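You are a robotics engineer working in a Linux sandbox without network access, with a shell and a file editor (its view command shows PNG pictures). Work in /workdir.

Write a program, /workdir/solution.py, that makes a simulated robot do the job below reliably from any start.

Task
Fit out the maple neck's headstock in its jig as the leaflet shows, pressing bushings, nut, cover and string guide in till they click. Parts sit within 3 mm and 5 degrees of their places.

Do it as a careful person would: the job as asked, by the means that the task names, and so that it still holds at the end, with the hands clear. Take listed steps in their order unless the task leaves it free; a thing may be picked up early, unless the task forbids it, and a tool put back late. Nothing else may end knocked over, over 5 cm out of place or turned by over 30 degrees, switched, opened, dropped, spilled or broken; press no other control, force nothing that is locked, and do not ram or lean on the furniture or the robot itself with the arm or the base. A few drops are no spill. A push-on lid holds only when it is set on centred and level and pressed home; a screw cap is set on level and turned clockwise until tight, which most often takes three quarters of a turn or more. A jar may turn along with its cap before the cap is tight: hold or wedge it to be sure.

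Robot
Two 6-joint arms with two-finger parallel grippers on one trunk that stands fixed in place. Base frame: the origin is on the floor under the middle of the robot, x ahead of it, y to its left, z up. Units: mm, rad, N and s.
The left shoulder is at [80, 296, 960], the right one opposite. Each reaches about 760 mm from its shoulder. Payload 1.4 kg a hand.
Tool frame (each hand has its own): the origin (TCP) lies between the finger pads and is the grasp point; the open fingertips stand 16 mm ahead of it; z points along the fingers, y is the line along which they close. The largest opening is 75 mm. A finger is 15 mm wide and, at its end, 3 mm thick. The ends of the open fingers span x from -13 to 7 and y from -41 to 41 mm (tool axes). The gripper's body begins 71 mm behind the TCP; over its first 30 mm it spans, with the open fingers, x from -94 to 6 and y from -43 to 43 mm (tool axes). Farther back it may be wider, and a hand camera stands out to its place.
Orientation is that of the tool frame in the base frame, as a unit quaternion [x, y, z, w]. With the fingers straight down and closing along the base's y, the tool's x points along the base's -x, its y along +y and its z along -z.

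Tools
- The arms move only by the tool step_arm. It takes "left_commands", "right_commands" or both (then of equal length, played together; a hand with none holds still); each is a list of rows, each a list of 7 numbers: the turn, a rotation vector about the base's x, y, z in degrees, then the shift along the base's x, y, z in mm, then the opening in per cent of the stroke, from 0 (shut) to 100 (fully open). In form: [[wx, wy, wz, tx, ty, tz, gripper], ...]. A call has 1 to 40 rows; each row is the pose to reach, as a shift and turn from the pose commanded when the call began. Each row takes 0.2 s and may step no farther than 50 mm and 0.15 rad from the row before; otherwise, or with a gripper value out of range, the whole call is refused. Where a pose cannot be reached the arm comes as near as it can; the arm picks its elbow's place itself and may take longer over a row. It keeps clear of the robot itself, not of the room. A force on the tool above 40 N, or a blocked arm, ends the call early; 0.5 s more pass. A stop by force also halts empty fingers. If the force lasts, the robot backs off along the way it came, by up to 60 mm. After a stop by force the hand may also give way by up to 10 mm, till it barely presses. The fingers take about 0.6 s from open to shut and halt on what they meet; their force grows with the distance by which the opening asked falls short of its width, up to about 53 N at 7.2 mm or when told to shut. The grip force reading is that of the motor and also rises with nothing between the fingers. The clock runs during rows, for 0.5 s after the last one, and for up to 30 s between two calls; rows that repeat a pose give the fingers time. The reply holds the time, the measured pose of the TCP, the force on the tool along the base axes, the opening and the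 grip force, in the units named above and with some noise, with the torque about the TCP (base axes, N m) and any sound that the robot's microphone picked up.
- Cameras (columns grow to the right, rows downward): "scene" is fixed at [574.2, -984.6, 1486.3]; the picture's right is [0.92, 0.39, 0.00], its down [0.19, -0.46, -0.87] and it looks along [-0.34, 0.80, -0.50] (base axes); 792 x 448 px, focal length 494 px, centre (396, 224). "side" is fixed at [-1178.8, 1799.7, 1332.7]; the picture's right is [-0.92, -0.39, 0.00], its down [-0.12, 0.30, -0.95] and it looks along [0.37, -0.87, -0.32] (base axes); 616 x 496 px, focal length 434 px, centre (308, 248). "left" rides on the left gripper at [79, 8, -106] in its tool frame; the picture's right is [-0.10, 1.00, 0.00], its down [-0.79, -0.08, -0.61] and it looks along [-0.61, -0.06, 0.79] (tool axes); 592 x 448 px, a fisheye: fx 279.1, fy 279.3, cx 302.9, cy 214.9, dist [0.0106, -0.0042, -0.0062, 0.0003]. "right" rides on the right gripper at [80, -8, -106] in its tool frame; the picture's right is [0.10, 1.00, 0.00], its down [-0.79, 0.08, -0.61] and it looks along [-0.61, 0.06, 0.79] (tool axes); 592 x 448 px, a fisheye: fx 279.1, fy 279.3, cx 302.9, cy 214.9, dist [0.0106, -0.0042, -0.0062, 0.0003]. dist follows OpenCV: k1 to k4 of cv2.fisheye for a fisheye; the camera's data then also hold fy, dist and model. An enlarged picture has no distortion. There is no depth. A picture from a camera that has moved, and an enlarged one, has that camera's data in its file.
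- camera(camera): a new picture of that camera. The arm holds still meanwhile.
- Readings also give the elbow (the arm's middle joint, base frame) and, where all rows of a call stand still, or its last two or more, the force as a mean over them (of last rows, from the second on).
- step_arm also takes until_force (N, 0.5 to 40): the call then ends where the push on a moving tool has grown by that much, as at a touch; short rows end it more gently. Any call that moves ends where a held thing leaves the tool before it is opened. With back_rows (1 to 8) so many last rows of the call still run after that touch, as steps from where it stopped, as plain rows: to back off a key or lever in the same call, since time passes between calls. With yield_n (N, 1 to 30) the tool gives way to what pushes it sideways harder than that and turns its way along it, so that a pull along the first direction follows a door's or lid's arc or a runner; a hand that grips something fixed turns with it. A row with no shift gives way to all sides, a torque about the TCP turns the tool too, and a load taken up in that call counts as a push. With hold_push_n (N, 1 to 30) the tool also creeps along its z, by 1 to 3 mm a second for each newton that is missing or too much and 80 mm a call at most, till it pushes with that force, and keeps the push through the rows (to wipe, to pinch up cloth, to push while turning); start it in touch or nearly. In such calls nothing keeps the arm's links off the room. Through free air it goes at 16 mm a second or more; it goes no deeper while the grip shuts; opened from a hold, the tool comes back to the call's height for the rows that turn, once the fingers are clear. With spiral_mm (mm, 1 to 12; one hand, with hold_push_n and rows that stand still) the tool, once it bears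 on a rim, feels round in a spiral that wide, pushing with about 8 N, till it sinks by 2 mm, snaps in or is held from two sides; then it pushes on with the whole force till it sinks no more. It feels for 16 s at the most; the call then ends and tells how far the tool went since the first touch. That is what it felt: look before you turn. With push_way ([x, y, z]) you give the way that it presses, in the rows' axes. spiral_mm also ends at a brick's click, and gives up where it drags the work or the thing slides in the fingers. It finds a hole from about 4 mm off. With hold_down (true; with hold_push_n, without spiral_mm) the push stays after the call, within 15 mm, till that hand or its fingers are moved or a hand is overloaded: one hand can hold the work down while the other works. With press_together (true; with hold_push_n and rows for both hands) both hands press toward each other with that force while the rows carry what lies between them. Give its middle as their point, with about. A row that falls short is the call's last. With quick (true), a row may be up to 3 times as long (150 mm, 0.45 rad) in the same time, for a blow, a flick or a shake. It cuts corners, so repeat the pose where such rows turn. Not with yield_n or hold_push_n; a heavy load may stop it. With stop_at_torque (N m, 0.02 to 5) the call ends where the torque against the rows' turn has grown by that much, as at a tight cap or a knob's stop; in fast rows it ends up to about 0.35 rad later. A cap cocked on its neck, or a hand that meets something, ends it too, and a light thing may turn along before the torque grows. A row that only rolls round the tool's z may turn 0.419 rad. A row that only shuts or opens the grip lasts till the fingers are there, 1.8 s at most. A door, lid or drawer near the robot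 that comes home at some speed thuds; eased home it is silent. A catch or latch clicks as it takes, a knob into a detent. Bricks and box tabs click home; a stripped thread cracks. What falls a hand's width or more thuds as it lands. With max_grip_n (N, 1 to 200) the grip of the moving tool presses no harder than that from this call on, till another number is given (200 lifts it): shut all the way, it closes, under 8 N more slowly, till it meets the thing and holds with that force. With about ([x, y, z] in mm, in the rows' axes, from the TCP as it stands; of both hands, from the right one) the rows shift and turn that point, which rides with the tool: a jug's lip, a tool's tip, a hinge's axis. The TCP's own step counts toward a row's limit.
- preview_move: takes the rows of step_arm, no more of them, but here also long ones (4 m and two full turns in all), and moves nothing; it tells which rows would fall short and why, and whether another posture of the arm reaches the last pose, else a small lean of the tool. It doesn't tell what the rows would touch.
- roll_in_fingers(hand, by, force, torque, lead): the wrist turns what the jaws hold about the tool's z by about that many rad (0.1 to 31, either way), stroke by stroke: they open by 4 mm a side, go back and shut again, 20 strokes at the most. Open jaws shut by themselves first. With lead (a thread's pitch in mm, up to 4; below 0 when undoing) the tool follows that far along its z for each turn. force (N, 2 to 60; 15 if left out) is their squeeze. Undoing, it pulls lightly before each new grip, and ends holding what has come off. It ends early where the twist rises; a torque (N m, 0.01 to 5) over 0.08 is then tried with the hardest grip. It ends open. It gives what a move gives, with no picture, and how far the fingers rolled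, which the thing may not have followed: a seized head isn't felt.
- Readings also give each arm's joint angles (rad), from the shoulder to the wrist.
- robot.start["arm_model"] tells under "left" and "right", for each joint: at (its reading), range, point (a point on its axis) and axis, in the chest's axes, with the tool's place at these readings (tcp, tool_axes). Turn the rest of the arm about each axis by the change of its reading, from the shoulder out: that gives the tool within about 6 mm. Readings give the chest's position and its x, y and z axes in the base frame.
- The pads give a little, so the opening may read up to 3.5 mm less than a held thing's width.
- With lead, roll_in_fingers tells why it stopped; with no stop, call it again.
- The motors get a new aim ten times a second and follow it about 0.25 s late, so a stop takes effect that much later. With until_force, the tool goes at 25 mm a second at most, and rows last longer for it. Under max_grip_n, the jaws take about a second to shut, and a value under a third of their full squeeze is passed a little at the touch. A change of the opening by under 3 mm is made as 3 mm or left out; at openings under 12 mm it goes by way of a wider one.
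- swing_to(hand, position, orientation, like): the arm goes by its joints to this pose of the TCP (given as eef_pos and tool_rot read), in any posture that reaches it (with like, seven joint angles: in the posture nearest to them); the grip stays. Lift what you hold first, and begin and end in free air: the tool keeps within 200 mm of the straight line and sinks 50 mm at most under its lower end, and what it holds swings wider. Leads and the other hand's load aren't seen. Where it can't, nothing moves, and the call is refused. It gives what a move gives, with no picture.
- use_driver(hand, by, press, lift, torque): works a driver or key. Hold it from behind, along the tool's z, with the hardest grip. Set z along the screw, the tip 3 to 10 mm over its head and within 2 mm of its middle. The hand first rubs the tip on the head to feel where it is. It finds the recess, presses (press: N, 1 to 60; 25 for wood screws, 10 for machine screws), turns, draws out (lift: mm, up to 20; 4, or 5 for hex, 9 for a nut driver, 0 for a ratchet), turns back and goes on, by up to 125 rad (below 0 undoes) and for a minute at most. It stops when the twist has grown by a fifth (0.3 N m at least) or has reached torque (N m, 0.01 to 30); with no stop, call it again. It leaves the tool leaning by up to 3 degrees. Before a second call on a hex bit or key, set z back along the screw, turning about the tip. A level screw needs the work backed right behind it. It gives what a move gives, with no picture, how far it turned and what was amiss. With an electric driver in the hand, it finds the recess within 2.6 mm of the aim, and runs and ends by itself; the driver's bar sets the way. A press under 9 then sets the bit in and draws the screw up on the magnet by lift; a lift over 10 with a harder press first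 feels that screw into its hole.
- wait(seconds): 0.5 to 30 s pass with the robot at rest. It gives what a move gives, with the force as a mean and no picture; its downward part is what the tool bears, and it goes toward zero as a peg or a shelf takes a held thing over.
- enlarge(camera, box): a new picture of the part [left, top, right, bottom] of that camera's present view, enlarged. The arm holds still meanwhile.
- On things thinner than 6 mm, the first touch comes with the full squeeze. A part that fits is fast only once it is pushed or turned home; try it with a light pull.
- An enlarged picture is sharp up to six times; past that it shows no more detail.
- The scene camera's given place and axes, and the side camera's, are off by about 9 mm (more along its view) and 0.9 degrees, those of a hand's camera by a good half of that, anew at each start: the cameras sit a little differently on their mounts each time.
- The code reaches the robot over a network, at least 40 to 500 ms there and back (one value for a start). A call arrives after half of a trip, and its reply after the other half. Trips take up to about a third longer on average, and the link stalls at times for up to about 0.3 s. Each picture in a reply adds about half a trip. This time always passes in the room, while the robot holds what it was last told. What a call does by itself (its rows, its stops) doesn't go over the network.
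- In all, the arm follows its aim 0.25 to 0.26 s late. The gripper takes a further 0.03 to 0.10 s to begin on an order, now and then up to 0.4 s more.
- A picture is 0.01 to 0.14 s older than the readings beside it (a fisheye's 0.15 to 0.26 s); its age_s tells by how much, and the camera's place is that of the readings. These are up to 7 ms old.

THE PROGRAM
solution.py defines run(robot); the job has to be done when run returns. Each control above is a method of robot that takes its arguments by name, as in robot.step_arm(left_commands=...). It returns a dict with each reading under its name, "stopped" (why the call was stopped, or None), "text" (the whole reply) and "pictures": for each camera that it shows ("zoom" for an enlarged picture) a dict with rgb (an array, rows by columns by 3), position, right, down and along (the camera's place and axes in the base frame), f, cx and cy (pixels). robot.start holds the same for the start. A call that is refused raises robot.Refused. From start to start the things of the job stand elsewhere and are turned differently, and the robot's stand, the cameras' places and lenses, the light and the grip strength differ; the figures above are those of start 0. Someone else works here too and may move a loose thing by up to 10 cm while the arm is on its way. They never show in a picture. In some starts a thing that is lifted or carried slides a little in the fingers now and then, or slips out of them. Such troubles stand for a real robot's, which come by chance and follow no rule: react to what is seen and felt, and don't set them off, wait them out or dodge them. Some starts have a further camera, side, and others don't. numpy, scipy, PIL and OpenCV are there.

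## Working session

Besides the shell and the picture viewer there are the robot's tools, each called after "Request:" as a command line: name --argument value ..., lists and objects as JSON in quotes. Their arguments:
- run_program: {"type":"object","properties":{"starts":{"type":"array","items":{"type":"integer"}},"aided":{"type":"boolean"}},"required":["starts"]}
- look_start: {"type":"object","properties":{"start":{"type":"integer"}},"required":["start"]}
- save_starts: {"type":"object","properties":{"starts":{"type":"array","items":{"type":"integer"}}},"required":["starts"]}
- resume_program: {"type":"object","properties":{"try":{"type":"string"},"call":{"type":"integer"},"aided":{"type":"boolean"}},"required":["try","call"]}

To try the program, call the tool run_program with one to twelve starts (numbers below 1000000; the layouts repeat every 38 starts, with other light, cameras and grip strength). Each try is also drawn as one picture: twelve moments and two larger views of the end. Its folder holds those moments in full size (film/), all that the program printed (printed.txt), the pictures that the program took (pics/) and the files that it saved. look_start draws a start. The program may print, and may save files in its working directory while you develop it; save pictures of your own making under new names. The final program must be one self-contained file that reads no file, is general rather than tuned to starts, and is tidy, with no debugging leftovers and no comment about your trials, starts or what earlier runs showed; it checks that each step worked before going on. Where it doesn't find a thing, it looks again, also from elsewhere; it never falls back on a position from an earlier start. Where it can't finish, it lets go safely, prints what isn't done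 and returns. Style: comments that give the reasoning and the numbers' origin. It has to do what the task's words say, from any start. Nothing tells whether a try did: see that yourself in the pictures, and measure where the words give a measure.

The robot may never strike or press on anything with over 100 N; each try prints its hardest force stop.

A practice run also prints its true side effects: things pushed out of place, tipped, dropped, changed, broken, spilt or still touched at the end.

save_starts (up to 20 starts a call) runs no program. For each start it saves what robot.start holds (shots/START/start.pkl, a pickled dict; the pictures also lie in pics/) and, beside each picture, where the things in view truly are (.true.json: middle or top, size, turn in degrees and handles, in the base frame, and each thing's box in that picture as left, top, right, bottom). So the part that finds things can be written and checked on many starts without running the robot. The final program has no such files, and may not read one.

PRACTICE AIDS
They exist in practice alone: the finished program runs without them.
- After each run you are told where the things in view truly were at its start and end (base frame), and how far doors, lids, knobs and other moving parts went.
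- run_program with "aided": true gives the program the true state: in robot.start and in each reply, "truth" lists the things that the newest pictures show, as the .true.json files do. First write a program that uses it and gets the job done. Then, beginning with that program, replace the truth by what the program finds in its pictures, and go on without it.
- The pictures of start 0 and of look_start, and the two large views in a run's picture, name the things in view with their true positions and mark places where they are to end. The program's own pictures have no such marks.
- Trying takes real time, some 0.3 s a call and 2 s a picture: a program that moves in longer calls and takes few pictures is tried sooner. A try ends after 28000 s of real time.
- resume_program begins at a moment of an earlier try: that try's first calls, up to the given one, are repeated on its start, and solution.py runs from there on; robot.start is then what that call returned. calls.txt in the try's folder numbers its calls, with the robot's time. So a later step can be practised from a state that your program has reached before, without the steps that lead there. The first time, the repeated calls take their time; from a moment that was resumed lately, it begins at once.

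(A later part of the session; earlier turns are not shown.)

```bash
cd /workdir; cat dev/src/g_hands.py
```

```text
# --------------------------------------------------------------------------- handling

class Hands(Eyes):
    """Picks parts up, puts them down and fits them."""

    def pick(self, arm, part, grasp):
        """Take a part. False if it lies otherwise than was thought, so that the grip must be chosen anew."""
        kind, thought = part.kind, part.T
        arm.opening = kind.opening
        self.go(arm, raised(part.T @ grasp, kind.top - kind.tips + 25))
        if not self.examine(arm, part, turned(part.T, part.T[:3, 3], [0] if kind.round else (0, -8, 8)), 10):
            raise Failure(f'the {kind.name} is no longer where it was')
        moved = gap(thought, part.T)
        if norm(moved[:3]) > 5 or norm(moved[3:]) > 0.1:
            return False
        goal, point = part.T @ grasp, carry(inv(grasp), (0, 0, kind.height))
        arm.move(raised(goal, kind.top - kind.tips + 3), 12)
        arm.land(goal, point, (1.4, (kind.height - kind.tips) / 4))
        miss = carry(inv(arm.tool()) @ goal, point) - point
        arm.grip(0)
        arm.held, part.T = shift(miss[0], 0, miss[2]) @ inv(grasp), None  # closing has centred it between the fingers
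        print('   grip', miss, arm.width)  # DEV
        self.check_hold(arm, kind)
        arm.move(raised(arm.tool(), 14), 4)
        return True

    @staticmethod
    def check_hold(arm, kind):
        if not -3.5 < arm.width - kind.width < 1.0:  # the pads give
            raise Failure(f'the {kind.name} is not in the fingers')

    def carry_to(self, arm, kind, goal):
        self.go(arm, goal @ inv(arm.held), max(18, (arm.tool()[:3, :3] @ arm.held[:3, 3]) @ DOWN))
        self.check_hold(arm, kind)

    def regard(self, arm, kind):
        """See how the part sits in the fingers. Gives the view, with that part masked."""
        view = self.bench.mask(arm.look(around(carry(arm.tool() @ arm.held, (0, 0, 0)), 48)))
        T, pinched = view.tool @ arm.held, shift(z=kind.height)
        roll = 0.001 if kind.round else 0.05

        def fit_from(start, spread):
            fit = Fit(kind.shape, [view], start, spread, 2.5, frame=start @ pinched)
            return Fit(kind.shape, [view], fit.T, spread, 1.0, frame=fit.T @ pinched)

        # One picture can't tell a shift along the fingers from one across them. The height of the
        # grip is known well, unless the part has slid down since.
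        fit = fit_from(T, (2, 2, 0.15, 0.06, 0.06, roll))
        print('   held', s6(inv(T @ pinched) @ fit.T @ pinched), '%.2f %d' % (fit.support, fit.count))  # DEV
        if fit.support < 0.7 or norm((fit.T @ pinched - T @ pinched)[:3, 3]) > 2.5:
            slid = [fit_from(raised(T, -drop), (0.6, 0.6, 3, 0.12, 0.12, 2 * roll)) for drop in (0, 3, 6, 9)]
            fit = max([fit] + slid, key=lambda other: other.support - 0.08 * (other is fit))
            print('   SLID', s6(inv(T @ pinched) @ fit.T @ pinched), '%.2f %d' % (fit.support, fit.count))  # DEV
        if fit.support > 0.5:
            arm.held = inv(view.tool) @ fit.T
        return view

    def let_go(self, arm, part):
        """Open the fingers round a part that stands, and back off upward."""
        kind = part.kind
        arm.ease()
        part.T = arm.tool() @ arm.held
        arm.grip(kind.opening)
        arm.held = None
        arm.move(raised(arm.tool(), kind.top - kind.tips + 25), 8)

    def set_down(self, arm, part, goal):
        kind = part.kind
        self.carry_to(arm, kind, raised(goal, 15))
        self.regard(arm, kind)
        arm.push(raised(goal, 3) @ inv(arm.held), (0, 0, 0), arm.held[:3, 3])
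        arm.push(goal @ inv(arm.held), 2 * DOWN, arm.held[:3, 3], 3)
        self.let_go(arm, part)
        part.T = shift(*part.T[:2, 3] - goal[:2, 3]) @ goal

    def aim(self, arm, kind, base, seat):
        """From one picture: the held part's place in the fingers, its seat, and where it must enter."""
        view = self.regard(arm, kind)
        view.cover(kind.shape, view.tool @ arm.held)
        fit = Fit(base.shape, [view], base.T, (1.5, 1.5, 0.6, 0.004, 0.004, 0.005), 3.0)
        print('   base', s6(inv(base.T) @ fit.T), '%.2f %d' % (fit.support, fit.count))  # DEV
        seen = fit.T if fit.support > 0.5 else base.T
        goal = seen @ seat
        if kind is not BUSHINGS:
            return goal, goal
        head = min(self.bench.all_of(HEADS), key=lambda head: norm((head.T - goal)[:3, 3]))
        view.uncover()
        self.bench.mask(view, head).cover(kind.shape, view.tool @ arm.held)
        post = seen @ inv(base.T) @ head.T
        fit = Fit(POST, [view], post, (0.7, 0.7, 0.1, 0.002, 0.002, 0.001), 1.5, seen[2, 3] + HEADSTOCK + 0.5)
        print('   post', s6(inv(post) @ fit.T)[:3], '%.2f %d' % (fit.support, fit.count))  # DEV
        tip = carry(fit.T if fit.support > 0.6 and fit.count > 30 else post, (0, 0, HEADS.top))
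        return goal, shift(*(tip - goal[:3, 3])[:2]) @ goal

    @staticmethod
    def height_over(arm, goal):
        return (inv(goal) @ arm.tool() @ arm.held)[2, 3]

    @staticmethod
    def enter(arm, kind, goal, foot):
        """Bring a peg into its hole as one does by feel: tipped, so that `foot`, a point of its edge, is lowest.

        That point dips into the hole from some mm off and is slid against the hole's wall, which
        lines the peg up. Then the peg is set upright and sinks. A bushing goes onto its post the
        same way, with the edge of its bore. The forces (N) are just enough to move the parts,
        which slide easily, past the joints' friction.
        """
        point, way = carry(arm.held, foot), goal[:3, :3] @ kind.ways(foot)[1]

        def tool(inside, depth, tip):
            return goal @ kind.tipped(foot, inside, depth, tip) @ inv(arm.held)

        def tell(name):  # DEV
            T = inv(goal) @ arm.tool() @ arm.held  # DEV
            print('   %-6s' % name, carry(T, foot) - foot - (0, 0, kind.over), s6(T)[3:])  # DEV

        arm.land(tool(kind.inside, -2, kind.tip), point, (kind.inside / 2, 1.5))
        tell('land')  # DEV
        gap_left = (carry(arm.tool(), point) - carry(tool(0, 1, 0), point))[2]
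        arm.push(raised(arm.tool(), -gap_left), 1.2 * DOWN, point, 3)
        tell('touch')  # DEV
        arm.push(tool(0, 2, kind.tip), 2 * DOWN + 1.6 * way, point)
        tell('slide')  # DEV
        arm.push(tool(0, 3, 0), 3 * DOWN + 1.1 * way, point, 5)
        tell('right')  # DEV
        arm.push(tool(0, 5, 0), 4 * DOWN, point, 3)
        tell('sink')  # DEV

    def thread(self, arm, goal):
        """Bring a bushing down its post and into the hole, pushing the post to the hole's middle if need be."""
        point, entry = arm.held[:3, 3], BUSHINGS.entry
        arm.push(raised(goal, entry - 2) @ inv(arm.held), 2.5 * DOWN, point, 5)
        for way in ring(0, 0, 0, 1, 5)[[0, 2, 4, 1, 3]]:
            print('   thread', s6(inv(goal) @ arm.tool() @ arm.held))  # DEV
            if self.height_over(arm, goal) < entry - 2.5:
                break
            arm.push(raised(goal, entry - 3) @ inv(arm.held), 3 * DOWN + 2 * way, point, 3)
        arm.push(goal @ inv(arm.held), 5 * DOWN, point, 3)
        print('   thread', s6(inv(goal) @ arm.tool() @ arm.held))  # DEV
        return self.height_over(arm, goal) < entry - 2

    def insert(self, arm, part, base, seat):
        """Put the held part into its seat, which is given in the base's frame, and let go of it."""
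        kind = part.kind
        costs = entry_costs(self.bench, arm, part, base.T @ seat, inv(arm.held)[None])[:, 0]
        feet = [kind.feet[k] for k in np.argsort(costs) if costs[k] <= costs.min() + 1]
        for foot in itertools.islice(itertools.cycle(feet), 12):
            self.carry_to(arm, kind, raised(base.T @ seat, kind.over + 13))
            goal, start = self.aim(arm, kind, base, seat)
            arm.clicked = False
            self.enter(arm, kind, start, foot)
            self.check_hold(arm, kind)
            depth = kind.over - self.height_over(arm, goal)
            if depth < kind.sunk:
                # It rests on the rim, which tells its height in the fingers. The arm gives by 1 mm under this push.
                arm.held = arm.held @ shift(z=0.7 * np.clip(depth - 1, -2, 2))
            elif kind is not BUSHINGS or self.thread(arm, goal):
                return self.let_go(arm, part)
            arm.move(raised(goal, kind.over + 6) @ inv(arm.held), 4)
        raise Failure(f'the {kind.name} does not go in')

    @staticmethod
    def press(arm, kind, seat):
        """With the fingertips, press a part that stands in its hole, harder and harder till it clicks."""
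        tool, (end, back, front) = arm.tool(), FINGER[0][:3]
        point = np.array([(back + front) / 2 - np.clip(tool[2, 0] / 0.15, -1, 1) * 4.5, 0, end])  # their lower end
        goal = shift(*carry(seat, (0, 0, kind.top + 2)) - carry(tool, point)) @ tool  # it stands out by about 2 mm
        arm.grip(kind.opening if kind.press else 0)
        arm.land(raised(goal, 4), point, (1.0, 1.8))
        arm.grip(kind.press)
        arm.push(raised(arm.tool(), goal[2, 3] - arm.tool()[2, 3]), 2 * DOWN, point, 3)
        touch = arm.tool()
        for force in range(9, 34, 4):  # push fits take up to 30 N; at 40 N the robot stops
            if not arm.clicked:
                arm.push(raised(arm.tool(), -1.5), force * DOWN, point, 3)
                print('   press', force, carry(arm.tool(), point) - carry(goal, point), arm.clicked)  # DEV
        arm.push(touch, DOWN, point, 3)
        arm.move(raised(goal, 28), 8)
        arm.grip(kind.opening)

    def lined_up(self, arm, base, point, size):
        """A view of a point of the base, its pose corrected by how the base itself shows in it."""
        view = self.bench.mask(arm.look(around(carry(base.T, point), size)))
        fit = Fit(base.shape, [view], base.T, (2, 2, 0.5, 0.003, 0.003, 0.005), 3.0)
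        print('   line', s6(inv(base.T) @ fit.T), '%.2f %d' % (fit.support, fit.count))  # DEV
        view.error = base.T @ inv(fit.T) if fit.support > 0.5 else np.eye(4)
        view.T, view.tool = view.error @ view.T, view.error @ view.tool
        return view

    def is_seated(self, views, part, seat):
        """Whether the views show the part within 2 mm and 4 degrees of its seat. If so, it gets that pose."""
        kind = part.kind
        for view in views:
            view.uncover()
            self.bench.mask(view, part)
        spread = (0.7, 0.7, 0.3 * len(views), 0.015, 0.015, 0.001 if kind.round else 0.03)
        fit = Fit(kind.shape, views, seat, spread, 1.5, seat[2, 3] + kind.entry + 0.7)
        off = six_of(inv(seat) @ fit.T)
        print('   seated', kind.name, s6(inv(seat) @ fit.T), '%.2f %d' % (fit.support, fit.count))  # DEV
        if fit.support > 0.55 and norm(off[:3]) < 2 and norm(off[3:]) < 0.07:
            part.T = seat @ shift(*off[:2])
            return True
        return False

    def install(self, kind, base, seat):
        """Fit one part of the kind, whatever befalls it on the way."""
        bench, goal, mishap = self.bench, base.T @ seat, f'no {kind.name} is to be found'
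        for _ in range(12):
            loose = [part for part in bench.all_of(kind) if part.seat is None and part.T is not None]
            if not loose:
                break
            there = [part for part in loose if norm((part.T - goal)[:3, 3]) < 25]  # one in the way comes first
            costs = seat_costs(bench, self.right, there[0] if there else Thing(kind.shape, kind=kind), goal)
            moves = {part: next_move(bench, self.arms, part, goal, costs) for part in there or loose}
            part = min(moves, key=lambda part: moves[part][0])
            cost, arm, grasp, end, last = moves[part]
            print('move', kind.name, s6(part.T), 'cost %.2f' % cost, arm.side, s6(end), last, 'tilt %.0f' % lean_of(grasp @ spin(y=180)))  # DEV
            if np.isinf(cost):
                raise Failure(f'the {kind.name} lies where the hands cannot take it')
            try:
                if not self.pick(arm, part, grasp):
                    continue
                if not last:
                    self.set_down(arm, part, end)
                    continue
                self.insert(arm, part, base, inv(base.T) @ end)
                for _ in range(2):
                    if kind.press is not None and not arm.clicked:
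                        view = self.lined_up(arm, base, seat[:3, 3], 48)
                        self.press(arm, kind, inv(view.error) @ end)
                seen = self.is_seated([self.lined_up(arm, base, seat[:3, 3], 48)], part, end)
                if seen if kind.press is None else arm.clicked:
                    part.T, part.seat = part.T if seen else end, inv(base.T) @ end
                    return
                raise Failure(f'the {kind.name} is not home')
            except Failure as failure:
                mishap = str(failure)
                print('MISHAP', mishap)  # DEV
                self.recover(arm, part)
        raise Failure(mishap)

    def recover(self, arm, part):
        """After a mishap: put down what the hand still holds, raise it, and look for the part."""
        kind, place = part.kind, arm.tool()[:3, 3]
        if arm.held is not None and arm.width > 1:
            arm.move(raised(arm.tool(), 25), 5)
            spot = min(self.bench.free_spots(), key=lambda spot: abs(norm(spot - arm.pivots[0]) - 400))
            self.set_down(arm, part, shift(*spot) @ spin(z=yaw_of(arm.tool() @ arm.held)))
            return
        arm.held, part.T = None, None
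        arm.move(raised(arm.tool(), 30), 8)
        arm.grip(kind.opening)
        self.hunt(kind, place)
```

```bash
cd /workdir; cat dev/src/h_neck.py dev/src/i_run.py; cat dev/log.py dev/lib.py
```

```text
# --------------------------------------------------------------------------- carrying the neck

NECK_OPENING = 62.0


def neck_grip(bench, arm, places, side, ends):
    """The best grip (tool pose in the neck's frame) across the neck, at one of the places along it.

    It must serve at both `ends` of the move. A far jig is reached only with the fingers slanting
    outward: leaning, which the neck's round back suits, or tilted along it and skewed.
    """
    grid = np.array(list(itertools.product(places, range(-10, 36, 5), (0, 8, 16), range(0, 21, 5))))
    grips = np.array([shift(y=y) @ pinch(20, max(8, 2.5 + 31 * np.sin(np.radians(lean))), tilt, side * (90 - skew), -side * lean)
                      for y, tilt, skew, lean in grid])
    room = np.min([arm.room(raised(T, up) @ grips) for T in ends for up in (0, CRUISE - T[2, 3])], 0)
    tools = np.array([T @ grips for T in ends])
    points = hand_points(NECK_OPENING) @ np.swapaxes(tools[..., :3, :3], -1, -2) + tools[..., None, :3, 3]
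    clear = bench.clearance(points, bench.neck).min((0, 2))
    cost = (3 * np.maximum(0, 1 - room / 0.3) ** 2 + 3 * np.maximum(0, 1 - clear) ** 2
            + (((grid - (places[0], 0, 0, 0)) / (150, 50, 14, 20)) ** 2).sum(1))
    if cost.min() > 20:
        raise Failure(f'the {arm.side} arm has no grip on the neck')
    print('neck grip', arm.side, grid[cost.argmin()], cost.min(), room[cost.argmin()], clear[cost.argmin()])  # DEV
    return grips[cost.argmin()]


class NeckCarry:
    """Both hands take the neck from the bench to the jig."""

    POSTS = POCKET + HEADS.top - NECK_SEAT  # how far above its seat the neck meets the posts
    LOAD = 2.5  # N on each hand, from how far the arms sink under it

    def __init__(self, eyes):
        self.eyes, self.bench, self.arms = eyes, eyes.bench, eyes.arms
        heads = [head.T for head in self.bench.all_of(HEADS)]
        self.start, self.seat = self.bench.neck.T, raised(self.bench.jig.T, NECK_SEAT)
        self.seat[:2, 3] = np.mean([carry(T, (0, 0, 30)) for T in heads], 0)[:2]
        # With the neck over the jig, only the buttons show beside it.
        self.buttons = Shape([Solid(carry(inv(self.seat) @ T, HEAD.solids[-1].points), WHITE) for T in heads], step=0.5)
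        self.bias = np.zeros((2, 3))  # what each hand's aim has been found to need

    def see(self, arm, T, spread, reach):
        view = hide_fingers(arm.look(around(carry(arm.tool(), (25, 0, 0)), 90)))
        fit = Fit(NECK, [view], T, spread, reach, frame=shift(*view.tool[:3, 3]))
        if fit.support < 0.7:
            fit = locate(NECK, view, T, view.tool[:3, 3], 12, 3, (0, -5, -10) if arm.held is not None else (0,))
        print('   neck', arm.side, s6(inv(view.tool) @ fit.T @ inv(T) @ view.tool), '%.2f %d' % (fit.support, fit.count))  # DEV
        if fit.support < 0.6:
            raise Failure(f'the neck is not at the {arm.side} hand')
        return view, fit.T

    def take(self):
        grips = {arm: neck_grip(self.bench, arm, places, side, (self.start, self.seat))
                 for arm, places, side in zip(self.arms, ((135, 120, 160), (470, 440, 400)), (1, -1))}
        self.eyes.busy = list(self.arms)
        for arm in self.arms:
            arm.opening = NECK_OPENING
            arm.travel(raised(self.start @ grips[arm], 40), CRUISE + 30)
        seen = {}
        for arm in self.arms:
            seen[arm] = self.see(arm, self.start, (2, 2, 1, 0.005, 0.005, 0.01), 3.0)[1]
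            arm.land(seen[arm] @ grips[arm], (0, 0, 0), (1.5, 1.2))
        for arm in self.arms:
            arm.opening, arm.held = 0, inv(arm.tool()) @ seen[arm]
        run_arms({arm: [arm.q_aim] for arm in self.arms})
        print([arm.width for arm in self.arms])  # DEV
        for arm in self.arms:
            self.regard(arm)
            arm.load = self.LOAD

    @staticmethod
    def holds(arm):
        return arm.held is not None and 36 < arm.width < NECK_OPENING - 2

    def regard(self, arm):
        view, T = self.see(arm, arm.tool() @ arm.held, (2, 2, 2, 0.03, 0.05, 0.03), 3.0)
        arm.held = inv(view.tool) @ T
        return view

    def goals(self, T):
        return [shift(*bias) @ T @ inv(arm.held) for arm, bias in zip(self.arms, self.bias)]

    def bring(self, way, step):
        """Carry the neck through a list of poses."""
        plans = {arm: [arm.tool()] for arm in self.arms}
        for T in way:
            count = max(len(between(plans[arm][-1], goal, step)) for arm, goal in zip(self.arms, self.goals(T)))
            for arm, goal in zip(self.arms, self.goals(T)):
                plans[arm] += between(plans[arm][-1], goal, count=count)
        run_arms({arm: arm.aims(arm.through(poses[1:] + poses[-1:] * 2)) for arm, poses in plans.items()})
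        if not all(map(self.holds, self.arms)):
            raise Failure('a hand has lost the neck')

    def glide(self, T):
        for arm, goal in list(zip(self.arms, self.goals(T)))[::-1]:
            arm.glide(goal)

    def misses(self, height):
        """How far the headstock and the left hand are from their places with the neck at `height` over its seat."""
        right, left = self.arms
        view = self.regard(right)
        neck = view.tool @ right.held
        view.cover(HEADSTOCK_BODY, neck)
        fit = Fit(self.buttons, [view], self.seat, (2, 2, 0.7, 0.002, 0.002, 0.003), 4.0)
        seat = fit.T if fit.support > 0.6 and fit.count > 20 else self.seat
        head = (raised(seat, height) - neck)[:3, 3]
        heel = (raised(self.seat, height) @ inv(left.held) - left.tool())[:3, 3]
        heel[1] = head[1]
        print('   miss', height, head, heel, 'buttons', s6(inv(self.seat) @ fit.T), '%.2f %d' % (fit.support, fit.count))  # DEV
        return np.array([head, heel])

    def settle(self, height, within, rise):
        """Come down to `height` over the seat, again and again, till the holes are about `within` mm of the posts."""
        for count in range(1, 13):
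            self.bring([raised(self.seat, height + rise)] * 2 + [raised(self.seat, height + 3)], 4)
            self.glide(raised(self.seat, height))
            miss = self.misses(height)
            if max(norm(miss[0, :2]) / within, abs(miss[0, 2]) / 2.5, abs(miss[1, 0]) / 1.5) < 0.9 + 0.1 * count:
                return
            self.bias = np.clip(self.bias + miss * [[0.75], [1]] / (0.7 + 0.5 * min(count, 5)), -8, 8)

    def run(self):
        """Gives the neck's pose in the jig, where it lies free of the hands."""
        self.take()
        self.bring([raised(self.start, 15)], 5)
        # It crosses 14 mm above the posts.
        high = raised(self.seat, self.POSTS + 14)
        self.bring([raised(self.start, NECK_SEAT + self.POSTS + 14)] * 2, 15)
        for arm in self.arms:
            self.regard(arm)
        self.bring([high], 20)
        self.regard(self.arms[1])
        self.bias += 0.6 * self.misses(self.POSTS + 14)
        for _ in range(8):
            self.settle(self.POSTS + 3, 1.2, 6)
            self.bring([raised(self.seat, self.POSTS - 8)], 3)
            if self.misses(self.POSTS - 8)[0, 2] > -4.5:
                break
        else:
            raise Failure('the posts do not enter the holes')
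        for _ in range(4):
            self.bring([raised(self.seat, 15)], 3)  # the cradle's cheeks stand 12 mm high
            self.settle(3, 0.8, 5)
            for arm in self.arms:
                arm.load = 0
            self.bring([self.seat], 2)
            if self.misses(0)[:, 2].min() > -3:
                self.release()
                return self.seat
            for arm in self.arms:
                arm.load = self.LOAD
        raise Failure('the neck does not come down in the jig')

    def release(self):
        for arm in self.arms:
            arm.opening, arm.load, arm.held = NECK_OPENING, 0, None
        run_arms({arm: [arm.q] * 2 for arm in self.arms})
        for arm in self.arms:
            arm.move(raised(arm.tool(), 50), 10)

    def give_up(self):
        """Lay the neck back where it was taken or, if a hand has lost it, down where it is."""
        if all(map(self.holds, self.arms)):
            now = self.arms[0].tool() @ self.arms[0].held
            up = self.seat[2, 3] + self.POSTS + 14
            self.bring([raised(now, up - now[2, 3])], 4)
            self.bring([raised(self.start, up - BENCH)] * 2 + [raised(self.start, 10)], 15)
        for arm in filter(self.holds, self.arms):
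            arm.load = 0
            place = carry(arm.tool(), (0, 0, 0))
            depth = place[2] - inv(arm.held)[2, 3] - BENCH
            arm.move(raised(arm.tool(), -(depth if self.bench.beside(place, self.seat, JIG.bulk[0]) > 30 else depth - NECK_SEAT)), 4)
        self.release()

# --------------------------------------------------------------------------- the job

# The seats, in the jig's frame and in the neck's. The buttons point outward. The far row comes first.
HEAD_SEATS = [shift(x, y, POCKET) @ spin(z=0 if x > 0 else 180) for x, y in HOLES[::-1]]
NECK_SEATS = {BUSHINGS: [shift(x, y, HEADSTOCK - BUSHINGS.entry) for x, y in HOLES[::-1]],
              NUTS: [shift(*NUT_SLOT, FRETBOARD - NUTS.entry)],
              COVERS: [shift(*COVER_SLOT, HEADSTOCK - COVERS.entry)],
              GUIDES: [shift(*GUIDE_HOLE, HEADSTOCK - GUIDES.entry)]}


class Job(Hands):
    """The leaflet's steps."""

    def views_of(self, base, point):
        """Two views from different sides, which together tell heights."""
        views = []
        for yaw in (-35, 35):
            self.go(self.right, vantage(self.right, carry(base.T, point), 80, 10, yaw))
            views.append(self.lined_up(self.right, base, point, 80))
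        return views

    def fill(self, kind, base, seats, middle):
        """Fit a part in each seat, and check them all together."""
        parts = self.bench.all_of(kind)
        for _ in range(4):
            for seat in seats:
                if not any(part.seat is not None and norm((part.seat - seat)[:3, 3]) < 1 for part in parts):
                    self.install(kind, base, seat)
            views = self.views_of(base, middle)
            astray = [part for part in parts if not self.is_seated(views, part, base.T @ part.seat)]
            if not astray or kind.press is not None:
                return
            for part in astray:
                part.T = part.seat = None
            self.hunt(kind, carry(base.T, middle))
        raise Failure(f'not every {kind.name} stays in its place')

    def fit_heads(self):
        self.fill(HEADS, self.bench.jig, HEAD_SEATS, (0, 0, PLATE))

    def check_neck(self, T):
        """Measure the neck, which was left at about T, and see that a post stands in each of its holes."""
        bench, arm, middle = self.bench, self.right, (0, 20, HEADSTOCK)
        bench.neck = Thing(NECK, T)
        self.go(arm, vantage(arm, carry(T, middle), 70, 10))
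        view = bench.mask(arm.look(around(carry(T, middle), 70)))
        fit = Fit(NECK, [view], T, (3, 3, 1, 0.005, 0.01, 0.01), 3.0)
        print('neck', s6(inv(T) @ fit.T), '%.2f %d' % (fit.support, fit.count))  # DEV
        if fit.support < 0.6 or abs(fit.T[2, 3] - T[2, 3]) > 2.5:
            raise Failure('the neck does not lie in the jig')
        neck = bench.neck.T = fit.T
        view.uncover()
        hide_fingers(view)
        for head in bench.all_of(HEADS):
            post = neck @ shift(z=-NECK_SEAT) @ head.seat
            fit = Fit(POST, [view], post, (1.5, 1.5, 0.3, 0.002, 0.002, 0.002), 2.0, neck[2, 3] + HEADSTOCK + 0.5)
            print('post', s6(inv(post) @ fit.T), '%.2f %d' % (fit.support, fit.count))  # DEV
            if fit.support < 0.5:
                raise Failure('a post does not stand in its hole')
            head.T = fit.T

    def lower_neck(self):
        for attempt in range(4):
            if attempt:
                self.find_neck(self.bench.neck.T, 30)
                self.fit_heads()
            carrier = NeckCarry(self)
            try:
                T = carrier.run()
            except Failure as failure:
                print('MISHAP', failure)  # DEV
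                carrier.give_up()
            else:
                return self.check_neck(T)
        raise Failure('the neck does not go onto the jig')

    def fit_on_neck(self, kind):
        seats = NECK_SEATS[kind]
        self.fill(kind, self.bench.neck, seats, np.mean(seats, 0)[:3, 3])

    def finish(self):
        """Put down whatever is still in a hand, and take the hands away."""
        for arm in self.busy:
            if arm.held is not None:
                arm.travel(hand_at(raised(self.bench.jig.T @ shift(-170, arm.tool()[1, 3] - self.bench.jig.T[1, 3]), 45)[:3, 3]), CRUISE + 30)
                arm.grip(60)
        self.park()

    def steps(self):
        return [('finding the things', lambda: (self.calibrate(), self.survey())),
                ('the machine heads', self.fit_heads),
                ('the neck', self.lower_neck),
                ('the bushings', lambda: self.fit_on_neck(BUSHINGS)),
                ('the nut', lambda: self.fit_on_neck(NUTS)),
                ('the truss rod cover', lambda: self.fit_on_neck(COVERS)),
                ('the string guide', lambda: self.fit_on_neck(GUIDES))]


def run(robot):
    job = Job(robot)
    steps = job.steps()
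    try:
        while steps:
            steps[0][1]()
            checkpoint(job, str(8 - len(steps)))  # DEV
            steps.pop(0)
    except Failure as failure:
        print(f'Stopped: {failure}. Not done:', ', '.join(name for name, _ in steps))
    job.finish()
    if not steps:
        print('The headstock is fitted out.')

# ======================= development only
import pickle as _pk, time as _time
import builtins as _bi,sys as _sys
_out=open('dev.txt','w')
def print(*a,**k):
    _bi.print(*a,file=_out,flush=True)
    if str(a[0]).startswith(('Stopped','The head','calls')): _bi.print(*a)
_LOG={'calls':[],'views':[],'notes':[]}
class _Rec:
    def __init__(s,r): s._r=r;s.start=r.start;s.Refused=r.Refused;s.n=0
    def __getattr__(s,name):
        def f(**kw):
            s.n+=1;_LOG['n']=s.n
            try: r=getattr(s._r,name)(**kw)
            except Exception as e:
                _LOG['calls'].append((name,kw,{'error':str(e)}));raise
            _LOG['calls'].append((name,kw,{k:(v if k!='pictures' else {c:{a:b for a,b in p.items() if a!='rgb'} for c,p in v.items()}) for k,v in r.items()}))
            if name=='step_arm' and _LOG.get('talk',1):
                t=[l for l in r['text'].split('\n') if not l.startswith(('time_s','left_','right_','chest ','left joints','right joints','left joint','right joint'))]
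                if t: print('   #%d'%s.n,' | '.join(t)[:400])
            return r
        return f
_look=Arm.look
def _look2(self,*a,**k):
    v=_look(self,*a,**k);v.n=_LOG['n']
    _LOG['views'].append(dict(n=v.n,side=self.side,T=v.T,tool=v.tool,width=v.width,state=v.state,lens={a:b for a,b in v.lens.items() if a!='rgb'}))
    return v
Arm.look=_look2
_Fit=Fit.__init__
def _Fit2(self,shape,views,T,*a,**k):
    _Fit(self,shape,views,T,*a,**k)
    name=[n for n,s in globals().items() if s is shape]
    _LOG['notes'].append(dict(kind='fit',shape=name[0] if name else '?',views=[getattr(v,'n',0) for v in views],T0=T,T=self.T,support=self.support,count=self.count,a=a,k=k))
Fit.__init__=_Fit2
_run_arms=run_arms
def run_arms(plans,**k):
    before={a:(a.q.copy(),a.q_aim.copy()) for a in plans}
    try: return _run_arms(plans,**k)
    finally:
        import sys
        for a in plans: _LOG['notes'].append(dict(kind='run',n=_LOG['n'],side=a.side,who=[sys._getframe(i).f_code.co_name for i in (1,2,3)],q0=before[a][0],aim0=before[a][1],aims=np.array(plans[a]),q=a.q.copy(),tool=a.tool(),J=a.forward(a.q)[1],k=k))
np.set_printoptions(precision=2,suppress=True,linewidth=200)
def s6(T): s=six_of(T);return np.r_[s[:3],np.degrees(s[3:])]
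class _P(_pk.Pickler):
    def persistent_id(s,o):
        if isinstance(o,_Rec): return 'robot'
        if isinstance(o,(type,Shape)) or type(o).__name__ in ('function','Kind'):
            for n,g in globals().items():
                if g is o: return n
def checkpoint(obj,name):
    with open('ck_%s.pkl'%name,'wb') as f: _P(f).dump(obj)
    print('== checkpoint',name,'call',_LOG['n'])
def restore(robot,path):
    class U(_pk.Unpickler):
        def persistent_load(s,n): return robot if n=='robot' else globals()[n]
    return U(open(path,'rb')).load()
_run=run
def run(robot):
    t0=_time.time();rec=_Rec(robot)
    try: _run(rec)
    finally:
        _LOG['start']={k:(v if k!='pictures' else {c:{a:b for a,b in p.items() if a!='rgb'} for c,p in v.items()}) for k,v in robot.start.items()}
        _pk.dump(_LOG,open('log.pkl','wb'));print('calls',rec.n,'pics',len(_LOG['views']),'real %.0f s cpu %.0f s'%(_time.time()-t0,_time.process_time()))
import sys,glob,pickle,os,json,time
from PIL import Image,ImageDraw
for _f in sorted(glob.glob('/workdir/dev/src/*.py')): exec(compile(open(_f).read(),_f,'exec'))
np.set_printoptions(precision=2,suppress=True,linewidth=170)
def overlay(view,items,text='',floor=-1e9,out=None):
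    a=np.array(view.lens['rgb']);a=np.where(view.clear[...,None]>0,a,(a*0.6+[0,0,70]).astype('u1'))
    im=Image.fromarray(a.astype('u1'));d=ImageDraw.Draw(im)
    for k,(sh,T) in enumerate(items):
        for u in view.edges(sh,T,floor)[2]: d.rectangle([u[0],u[1],u[0]+1,u[1]+1],fill=['red','lime','cyan','magenta'][k%4])
    d.text((3,3),text,fill='red')
    return im
def sheet(ims,cols,out='v/a.png',scale=1):
    w=max(i.width for i in ims);h=max(i.height for i in ims);M=Image.new('RGB',(w*cols,h*((len(ims)+cols-1)//cols)))
    for k,i in enumerate(ims): M.paste(i,(k%cols*w,k//cols*h))
    if scale!=1: M=M.resize((int(M.width*scale),int(M.height*scale)),Image.LANCZOS)
    M.save(out)
def sfm_views():
    st,V,X=pickle.load(open('/workdir/dev/sfm3.pkl','rb'));Q,t,s=pickle.load(open('/workdir/dev/align.pkl','rb'))
    for v in V:
        T=np.eye(4);T[:3,3]=s*Q@v['P']+t;T[:3,:3]=Q@v['Rt'];v['T']=T
    return st,V
def camT(c):
    T=np.eye(4);T[:3,:3]=Rotation.from_matrix(np.array([c['right'],c['down'],c['along']]).T).as_matrix();T[:3,3]=c['position'];return T
def show6(T): s=six_of(T);return np.r_[s[:3],np.degrees(s[3:])]
from scipy.optimize import least_squares
from scipy.spatial import cKDTree
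def measure(build,p0,views,fixed=(),reaches=(1.5,1,.6,.4,.3),floor=-1e9,quiet=False,sig=None):
    """build(p) -> list of (shape,T) or per-view list via callable; refines parameters"""
    names=[k for k in p0 if k not in fixed];x=np.array([p0[k] for k in names],float);x00=x.copy()
    P=lambda x:type('P',(),{**p0,**dict(zip(names,x))})
    def contours(x):
        items=build(P(x));out=[]
        for i,v in enumerate(views):
            it=items(i) if callable(items) else items
            e=[(v.edges(sh,T,floor),T) for sh,T in it]
            out.append((np.vstack([a[2] for a,T in e]),np.vstack([a[3] for a,T in e]),np.vstack([a[1] for a,T in e]),np.concatenate([v.lens['f']/carry(inv(v.T)@T,a[0])[:,2] for a,T in e])))
        return out
    for rg in reaches:
        M=[]
        for v,(px,n,tone,sc) in zip(views,contours(x)):
            if len(px)<3: M.append(None);continue
            d,s=find_edges(v,px,n,tone,np.maximum(rg*sc,2));ok=s>0.06
            M.append((px[ok]+d[ok,None]*n[ok],px[ok],n[ok],sc[ok]))
        def res(x):
            r=[]
            for m,(px,n,tone,sc) in zip(M,contours(x)):
                if m is None or not len(m[0]): continue
                j=cKDTree(np.c_[px,n*8]).query(np.c_[m[1],m[2]*8])[1]
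                nn=unit(n[j]+m[2]);r.append(((m[0]-px[j])*nn).sum(1)/m[3]*np.minimum(1,m[3]/5))
            return np.concatenate(r)
        r0=res(x);J=np.array([np.clip((res(x+0.05*e)-res(x-0.05*e))/0.1,-30,30) for e in np.eye(len(x))]).T;dx=np.zeros(len(x))
        for _ in range(10):
            w=1/(1+((r0+J@dx)/(rg/3))**2)**2;H=J.T@(J*w[:,None])+0.05*np.eye(len(x));dx=-np.linalg.solve(H,J.T@(r0*w)+0.05*(x-x00))
        x=x+dx
    sd=np.sqrt(np.diag(np.linalg.inv(H)))*0.15
    if not quiet: print(len(r0),'pts med %.3f'%np.median(np.abs(r0+J@dx)),' '.join('%s=%.2f%s'%(k,v,'(%.1f)'%s if s>0.1 else '') for k,v,s in zip(names,x,sd)))
    return P(x)
def crop(view,items,P,mm,out=440,floor=-1e9,text=''):
    u=view.project(np.array(P,float));h=mm*view.lens['f']/norm(view.T[:3,3]-P)
    im=Image.fromarray(view.lens['rgb']).transform((out,out),Image.EXTENT,(u[0]-h+.5,u[1]-h+.5,u[0]+h+.5,u[1]+h+.5),Image.BICUBIC);d=ImageDraw.Draw(im)
    for k,(sh,T) in enumerate(items):
        for q in (view.edges(sh,T,floor)[2]-u+h)*out/2/h: d.rectangle([q[0]-.5,q[1]-.5,q[0]+.5,q[1]+.5],fill=['red','lime','cyan','magenta'][k%4])
    d.text((2,2),text,fill='red');return im
class Run:
    def __init__(s,n):
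        s.dir=n if os.path.isdir(str(n)) else sorted(glob.glob('/workdir/runs/%03d_*'%int(n)))[0]
        s.log=pickle.load(open(s.dir+'/log.pkl','rb'))
        fs=[f for f in sorted(glob.glob(s.dir+'/pics/*.png'),key=lambda f:int(os.path.basename(f).split('_')[0])) if not os.path.basename(f).startswith('000_')]
        s.info={v['n']:v for v in s.log['views']};s.files={}
        k=max(0,len(fs)-len(s.log['views']))
        for v in s.log['views']:
            if k<len(fs): s.files[v['n']]=fs[k];k+=1
    def view(s,n,hide=None):
        v=s.info[n];w=View(dict(v['lens'],rgb=np.array(Image.open(s.files[n]).convert('RGB'))),v['T']);w.tool=v['tool'];w.width=v['width'];w.n=n;w.side=v['side'];w.state=v['state']
        if hide is not None: hide_fingers(w,hide)
        return w
    def fits(s,lo=0,hi=1e9): return [f for f in s.log['notes'] if f['kind']=='fit' and lo<=f['views'][-1]<=hi]
    def show(s,lo,hi,cols=4,scale=.75,hide=1.5,out='v/a.png'):
        ims=[]
        for n in s.info:
            if lo<=n<=hi:
                fs=[f for f in s.fits(n,n) if f['shape']!='?']
                best={}
                for f in fs: best[f['shape'],tuple((f['T'][:2,3]/15).round())]=f
                ims.append(overlay(s.view(n,hide),[(globals()[f['shape']],f['T']) for f in best.values()],'%d '%n+' '.join('%s %.2f/%d'%(f['shape'],f['support'],f['count']) for f in best.values())))
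        sheet(ims,cols,out,scale)
def load_ck(path):
    G=globals()
    class U(pickle.Unpickler):
        def persistent_load(s,n): return None if n=='robot' else G[n]
        def find_class(s,m,n):
            if m in('<run_path>','solution','__main__'):
                o=G[n.split('.')[0]]
                for a in n.split('.')[1:]: o=getattr(o,a)
                return o
            return super().find_class(m,n)
    return U(open(path,'rb')).load()
```

```bash
cd /workdir; for s in 0 2 7; do echo ==== $s; awk '/checkpoint 2/{f=1} f' runs/036_start$s/dev.txt | cut -c1-230 | head -50; done
```

```text
==== 0
== checkpoint 2 call 206
neck grip right [120  35   0  15] 1.2085156039581966 0.3471548310650423 0.779382983462142
neck grip left [470   0   0  10] 0.2957116611265576 0.4271079351872513 0.8765608636796287
   neck right [-0.61 -0.58 -0.22  0.07 -0.17 -0.08] 0.60 572
MISHAP the neck is not at the right hand
find [ 393.46 -111.95  740.55    0.13   -0.04    1.21] 0.9973544973544973 378
sight right (0, 20, 14.0) 25 -40 [ 0.26  0.08 -0.23] 1.00 334 chi 0.7
sight right (0, 20, 14.0) 0 50 [-0.23 -0.26 -0.1 ] 1.00 306 chi 1.7
sight right (0, 80, 14.0) 30 0 [-0.18 -0.09  0.12] 0.99 264 chi 1.1
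sight right (0, 100, 14.0) 15 80 [ 0.39  0.66 -0.07] 0.99 201 chi 2.2
sight right (0, 20, 14.0) 10 -80 [-0.07 -0.36 -0.04] 1.00 337 chi 1.0
sight right (0, 260, 26.0) 25 -40 [0.62 0.18 0.03] 0.98 153 chi 3.6
   line [ 1.46  0.14  0.15 -0.14 -0.04 -0.13] 0.97 176
   line [ 0.18 -0.02  0.34 -0.07  0.04 -0.04] 1.00 153
   seated machine head [-0.11 -0.29 -0.08  0.03 -0.23  0.14] 0.87 354
   seated machine head [-0.06 -0.23 -0.04 -0.09 -0.24  0.29] 0.96 380
   seated machine head [ 0.01 -0.3  -0.07  0.01 -0.28  0.35] 0.94 357
   seated machine head [-0.21 -0.41 -0.11 -0.04 -0.22  0.  ] 0.83 405
   seated machine head [ 0.11 -0.27 -0.22 -0.02  0.11 -0.04] 0.90 358
   seated machine head [ 0.32  0.19 -0.03  0.02 -0.17  1.01] 0.94 373
neck grip right [120  35   0  15] 1.2522719968694933 0.3363291008222151 0.7484898962470273
neck grip left [470   0   0  10] 0.329547340129604 0.4264491792601759 0.8371633332347983
   neck right [-0.09 -0.68 -0.11  0.14 -0.11 -0.02] 0.62 571
   land 3 [-0.18 -0.09 -1.2 ] [-1.27 -0.95 -0.22]
   neck left [ 0.18  1.91  0.29 -0.13  0.26 -0.04] 0.84 256
   land 3 [-0.43  0.25  0.19] [0.52 0.49 0.97]
[46.0, 56.4]
   neck right [-0.1  -1.24  0.09  0.11 -0.02 -0.31] 0.55 579
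MISHAP the neck is not at the right hand
find [ 387.68 -115.49  740.2     0.18   -0.05    0.95] 1.0 378
sight right (0, 20, 14.0) 25 -40 [-0.3  -0.01  0.07] 1.00 327 chi 1.0
sight right (0, 20, 14.0) 0 50 [-0.11 -0.48 -0.05] 1.00 305 chi 1.9
sight right (0, 80, 14.0) 30 0 [-0.2  -0.32 -0.1 ] 0.99 268 chi 1.1
sight right (0, 100, 14.0) 15 80 [ 0.32 -0.05  0.04] 1.00 202 chi 1.4
sight right (0, 20, 14.0) 10 -80 [0.06 0.26 0.02] 1.00 337 chi 1.1
sight right (0, 260, 26.0) 25 -40 [0.92 0.8  0.47] 0.97 152 chi 4.2
   line [ 1.35 -0.26  0.55 -0.08 -0.07 -0.08] 0.99 161
   line [-0.37 -0.42  0.81  0.18  0.29  0.19] 0.95 158
   seated machine head [-0.91 -0.15  0.4  -0.08 -0.47  0.19] 0.87 350
   seated machine head [ 0.52 -0.37  0.71  0.09 -0.1   0.31] 0.75 381
   seated machine head [-1.01  0.14  0.65 -0.22 -0.49  0.41] 0.94 356
   seated machine head [-0.69 -0.42  0.08 -0.09 -0.49  0.05] 0.86 408
   seated machine head [ 0.49 -0.29  0.17 -0.04 -0.1   0.26] 0.80 362
   seated machine head [ 1.09 -0.28  0.9   0.23  0.04  0.88] 0.78 376
neck grip right [120  35   0  15] 1.2527917656805276 0.34887274156223524 0.7481456997385673
neck grip left [470   0   0  10] 0.3146448131652542 0.4350339748199268 0.8532067063688373
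   neck right [-0.5  -0.93 -0.59  0.02 -0.09 -0.04] 0.66 573
   land 4 [-0.93 -1.62 -1.51] [-0.62 -0.3  -0.28]
   neck left [ 0.27  1.68  0.75 -0.04  0.25 -0.14] 0.80 256
   land 1 [-0.57  0.62  1.19] [0. 0. 0.]
==== 2
== checkpoint 2 call 302
neck grip right [120  25   0  15] 0.9427228863051389 0.3213244380498841 0.7998143475794374
neck grip left [470  10   0  10] 0.30993498716237144 0.32612093069330084 0.9184831568276195
   neck right [ 0.16 -0.93 -0.01 -0.04 -0.13  0.05] 0.65 579
   land 2 [-0.4  -0.35 -0.29] [-0.23  0.71  1.1 ]
   neck left [ 0.04  1.3  -0.04  0.01  0.06 -0.02] 0.72 469
   land 3 [-1.03  0.66 -0.43] [ 0.3  -0.69  0.97]
[45.6, 56.1]
   neck right [ 0.45 -0.95  0.19  0.79  0.08 -1.06] 0.74 439
   neck left [-0.17  1.12  0.47  0.02 -0.09  0.08] 0.90 282
   neck right [ 0.97  1.05  1.59  4.1  -0.26 -2.42] 0.64 446
   neck left [ 0.53 -0.49  1.32 -3.3   0.31  1.09] 0.85 313
   neck left [ 0.03 -0.11  0.34 -2.01 -0.89  0.16] 0.89 282
   neck right [ 0.38  0.67  0.98  3.29  0.41 -1.62] 0.60 477
   miss 41.0 [12.39 -1.61  8.04] [ 2.49 -1.61  7.25] buttons [-1.95 -1.72 -0.23 -0.    0.01 -0.02] 1.00 23
MISHAP the right arm cannot reach [ 633. -119.  837.]
find [ 419.46 -300.41  740.66    0.12   -0.05    0.48] 0.9947089947089947 378
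sight right (0, 20, 14.0) 25 -40 [ 0.27 -0.39 -0.32] 1.00 338 chi 0.9
sight right (0, 20, 14.0) 0 50 [-0.49 -0.31  0.  ] 1.00 308 chi 2.0
sight right (0, 80, 14.0) 30 0 [-0.22 -0.12 -0.02] 0.99 266 chi 0.9
sight right (0, 100, 14.0) 15 80 [ 0.33  0.25 -0.08] 0.99 201 chi 1.5
sight right (0, 20, 14.0) 10 -80 [-0.01  0.32  0.1 ] 1.00 340 chi 1.0
sight right (0, 260, 26.0) 25 -40 [-0.06  0.18  0.11] 0.98 142 chi 2.2
   line [-0.15  0.35  0.5  -0.15  0.22 -0.05] 0.87 177
   line [ 0.62  0.25  0.41 -0.08 -0.08  0.07] 1.00 150
   seated machine head [ 0.24 -0.22  0.18 -0.04 -0.13  0.19] 0.90 397
   seated machine head [-0.35 -0.3   0.03  0.19 -0.39 -0.04] 0.88 394
   seated machine head [-0.61 -0.56  0.14  0.21 -0.39  0.16] 0.83 348
   seated machine head [ 0.49 -0.02  0.29 -0.28 -0.29  0.11] 0.84 351
   seated machine head [-0.37 -0.19 -0.08  0.14 -0.28 -0.63] 0.94 349
   seated machine head [ 0.23 -0.17 -0.05  0.01 -0.13  0.15] 0.89 362
neck grip right [120  25   0  15] 0.9852744910011242 0.32215401273420463 0.7670661817875271
neck grip left [470  10   0  10] 0.34937228470874415 0.32626181668862775 0.8593203583684499
   neck right [ 0.42 -1.07 -0.07  0.04 -0.18  0.11] 0.64 576
   land 2 [-0.51  0.61 -0.71] [0.38 0.56 1.06]
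   neck left [ 0.23  1.15 -0.13  0.07  0.17 -0.01] 0.71 452
   land 2 [ 0.38 -0.57  0.61] [ 0.78 -0.5   1.61]
[45.6, 56.1]
   neck right [ 0.84 -1.13  0.24  0.57 -0.4  -1.87] 0.72 449
   neck left [-0.12 -0.37  0.49 -0.13 -0.07 -0.04] 0.90 278
   neck right [ 0.98  1.11  1.73  4.44 -0.48 -2.43] 0.64 446
   neck left [ 0.58 -0.49  1.57 -3.72  0.42  1.13] 0.89 297
   #365 stopped in row 10 (right hand): the held thing left the tool; the commanded pose is now the measured one
MISHAP a move was stopped: stopped in row 10 (right hand): the held thing left the tool; the commanded pose is now the measured one
find [ 554.35 -251.9   754.58    2.73  -19.14   -3.78] 0.9519519519519519 333
sight right (0, 20, 14.0) 25 -40 [ 3.65 -2.68  3.28] 0.14 315 chi -1.0
sight right (0, 20, 14.0) 0 50 [3.05 2.29 5.67] 0.29 328 chi -1.0
find [ 554.78 -251.86  754.84    2.85  -19.06   -3.77] 0.9802816901408451 355
sight right (0, 20, 14.0) 25 -40 [ 3.36 -4.34  1.08] 0.18 306 chi -1.0
sight right (0, 20, 14.0) 0 50 [0.31 0.63 6.42] 0.36 287 chi -1.0
==== 7
== checkpoint 2 call 195
neck grip right [120   5   0  10] 0.27648441968181 0.2930175120705074 0.9597538886945737
neck grip left [470   5   0   5] 0.07250000000000001 0.32375319768315225 1.9280731214770792
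   neck right [-0.47 -0.67  0.05  0.09 -0.04  0.04] 0.97 286
   land 2 [-0.33 -0.12  0.05] [0.17 0.52 1.07]
   neck left [ 0.28  0.43 -0.39  0.04  0.18 -0.13] 0.79 278
   land 2 [ 0.22 -1.31  1.2 ] [0.66 0.45 1.47]
[45.6, 55.1]
   neck right [ 0.5  -0.95  0.58  0.14 -0.18 -0.6 ] 0.96 189
   neck left [-0.06 -0.42  0.12 -0.14 -0.12  0.01] 0.91 183
   neck right [ 0.37  0.52  0.9   3.21  0.31 -0.89] 1.00 201
   neck left [ 0.07  0.06  0.18 -1.17  0.37  0.3 ] 0.88 183
   neck left [-0.01 -0.03  0.01 -0.07 -0.03  0.02] 0.88 184
   neck right [ 0.06  0.24  0.41  1.57  0.52 -0.14] 1.00 210
   miss 41.0 [25.87 10.34 18.95] [-8.6  10.34 -4.83] buttons [ 0.33 -0.02  0.01 -0.   -0.    0.  ] 0.00 178
MISHAP the right arm cannot reach [ 597. -123.  839.]
find [ 371.79 -256.99  740.73    0.02   -0.04    1.9 ] 0.9973544973544973 378
sight right (0, 20, 14.0) 25 -40 [ 0.15  0.35 -0.16] 1.00 331 chi 0.7
sight right (0, 20, 14.0) 0 50 [-0.52 -0.36  0.01] 1.00 310 chi 1.8
sight right (0, 80, 14.0) 30 0 [0.01 0.01 0.13] 1.00 262 chi 0.7
sight right (0, 100, 14.0) 15 80 [0.38 0.51 0.08] 0.99 200 chi 1.9
sight right (0, 20, 14.0) 10 -80 [ 0.1  -0.41  0.34] 1.00 325 chi 2.0
Stopped: the right arm cannot reach [ 374. -241.  840.]. Not done: the neck, the bushings, the nut, the truss rod cover, the string guide
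calls 235 pics 78 real 246 s cpu 27 s
```

```bash
cd /workdir; ls runs/036_start0 runs/036_start0/film; cat runs/036_start0/printed.txt | tail -5
```

```text
runs/036_start0:
calls.txt
ck_1.pkl
ck_2.pkl
dev.txt
film
film.png
log.pkl
pics
printed.txt
solution.py

runs/036_start0/film:
00_0s.png
01_29s.png
02_60s.png
03_100s.png
04_130s.png
05_167s.png
06_209s.png
07_266s.png
08_328s.png
09_438s.png
10_545s.png
11_663s.png
Stopped: the neck does not go onto the jig. Not done: the neck, the bushings, the nut, the truss rod cover, the string guide
calls 329 pics 111 real 353 s cpu 49 s
```

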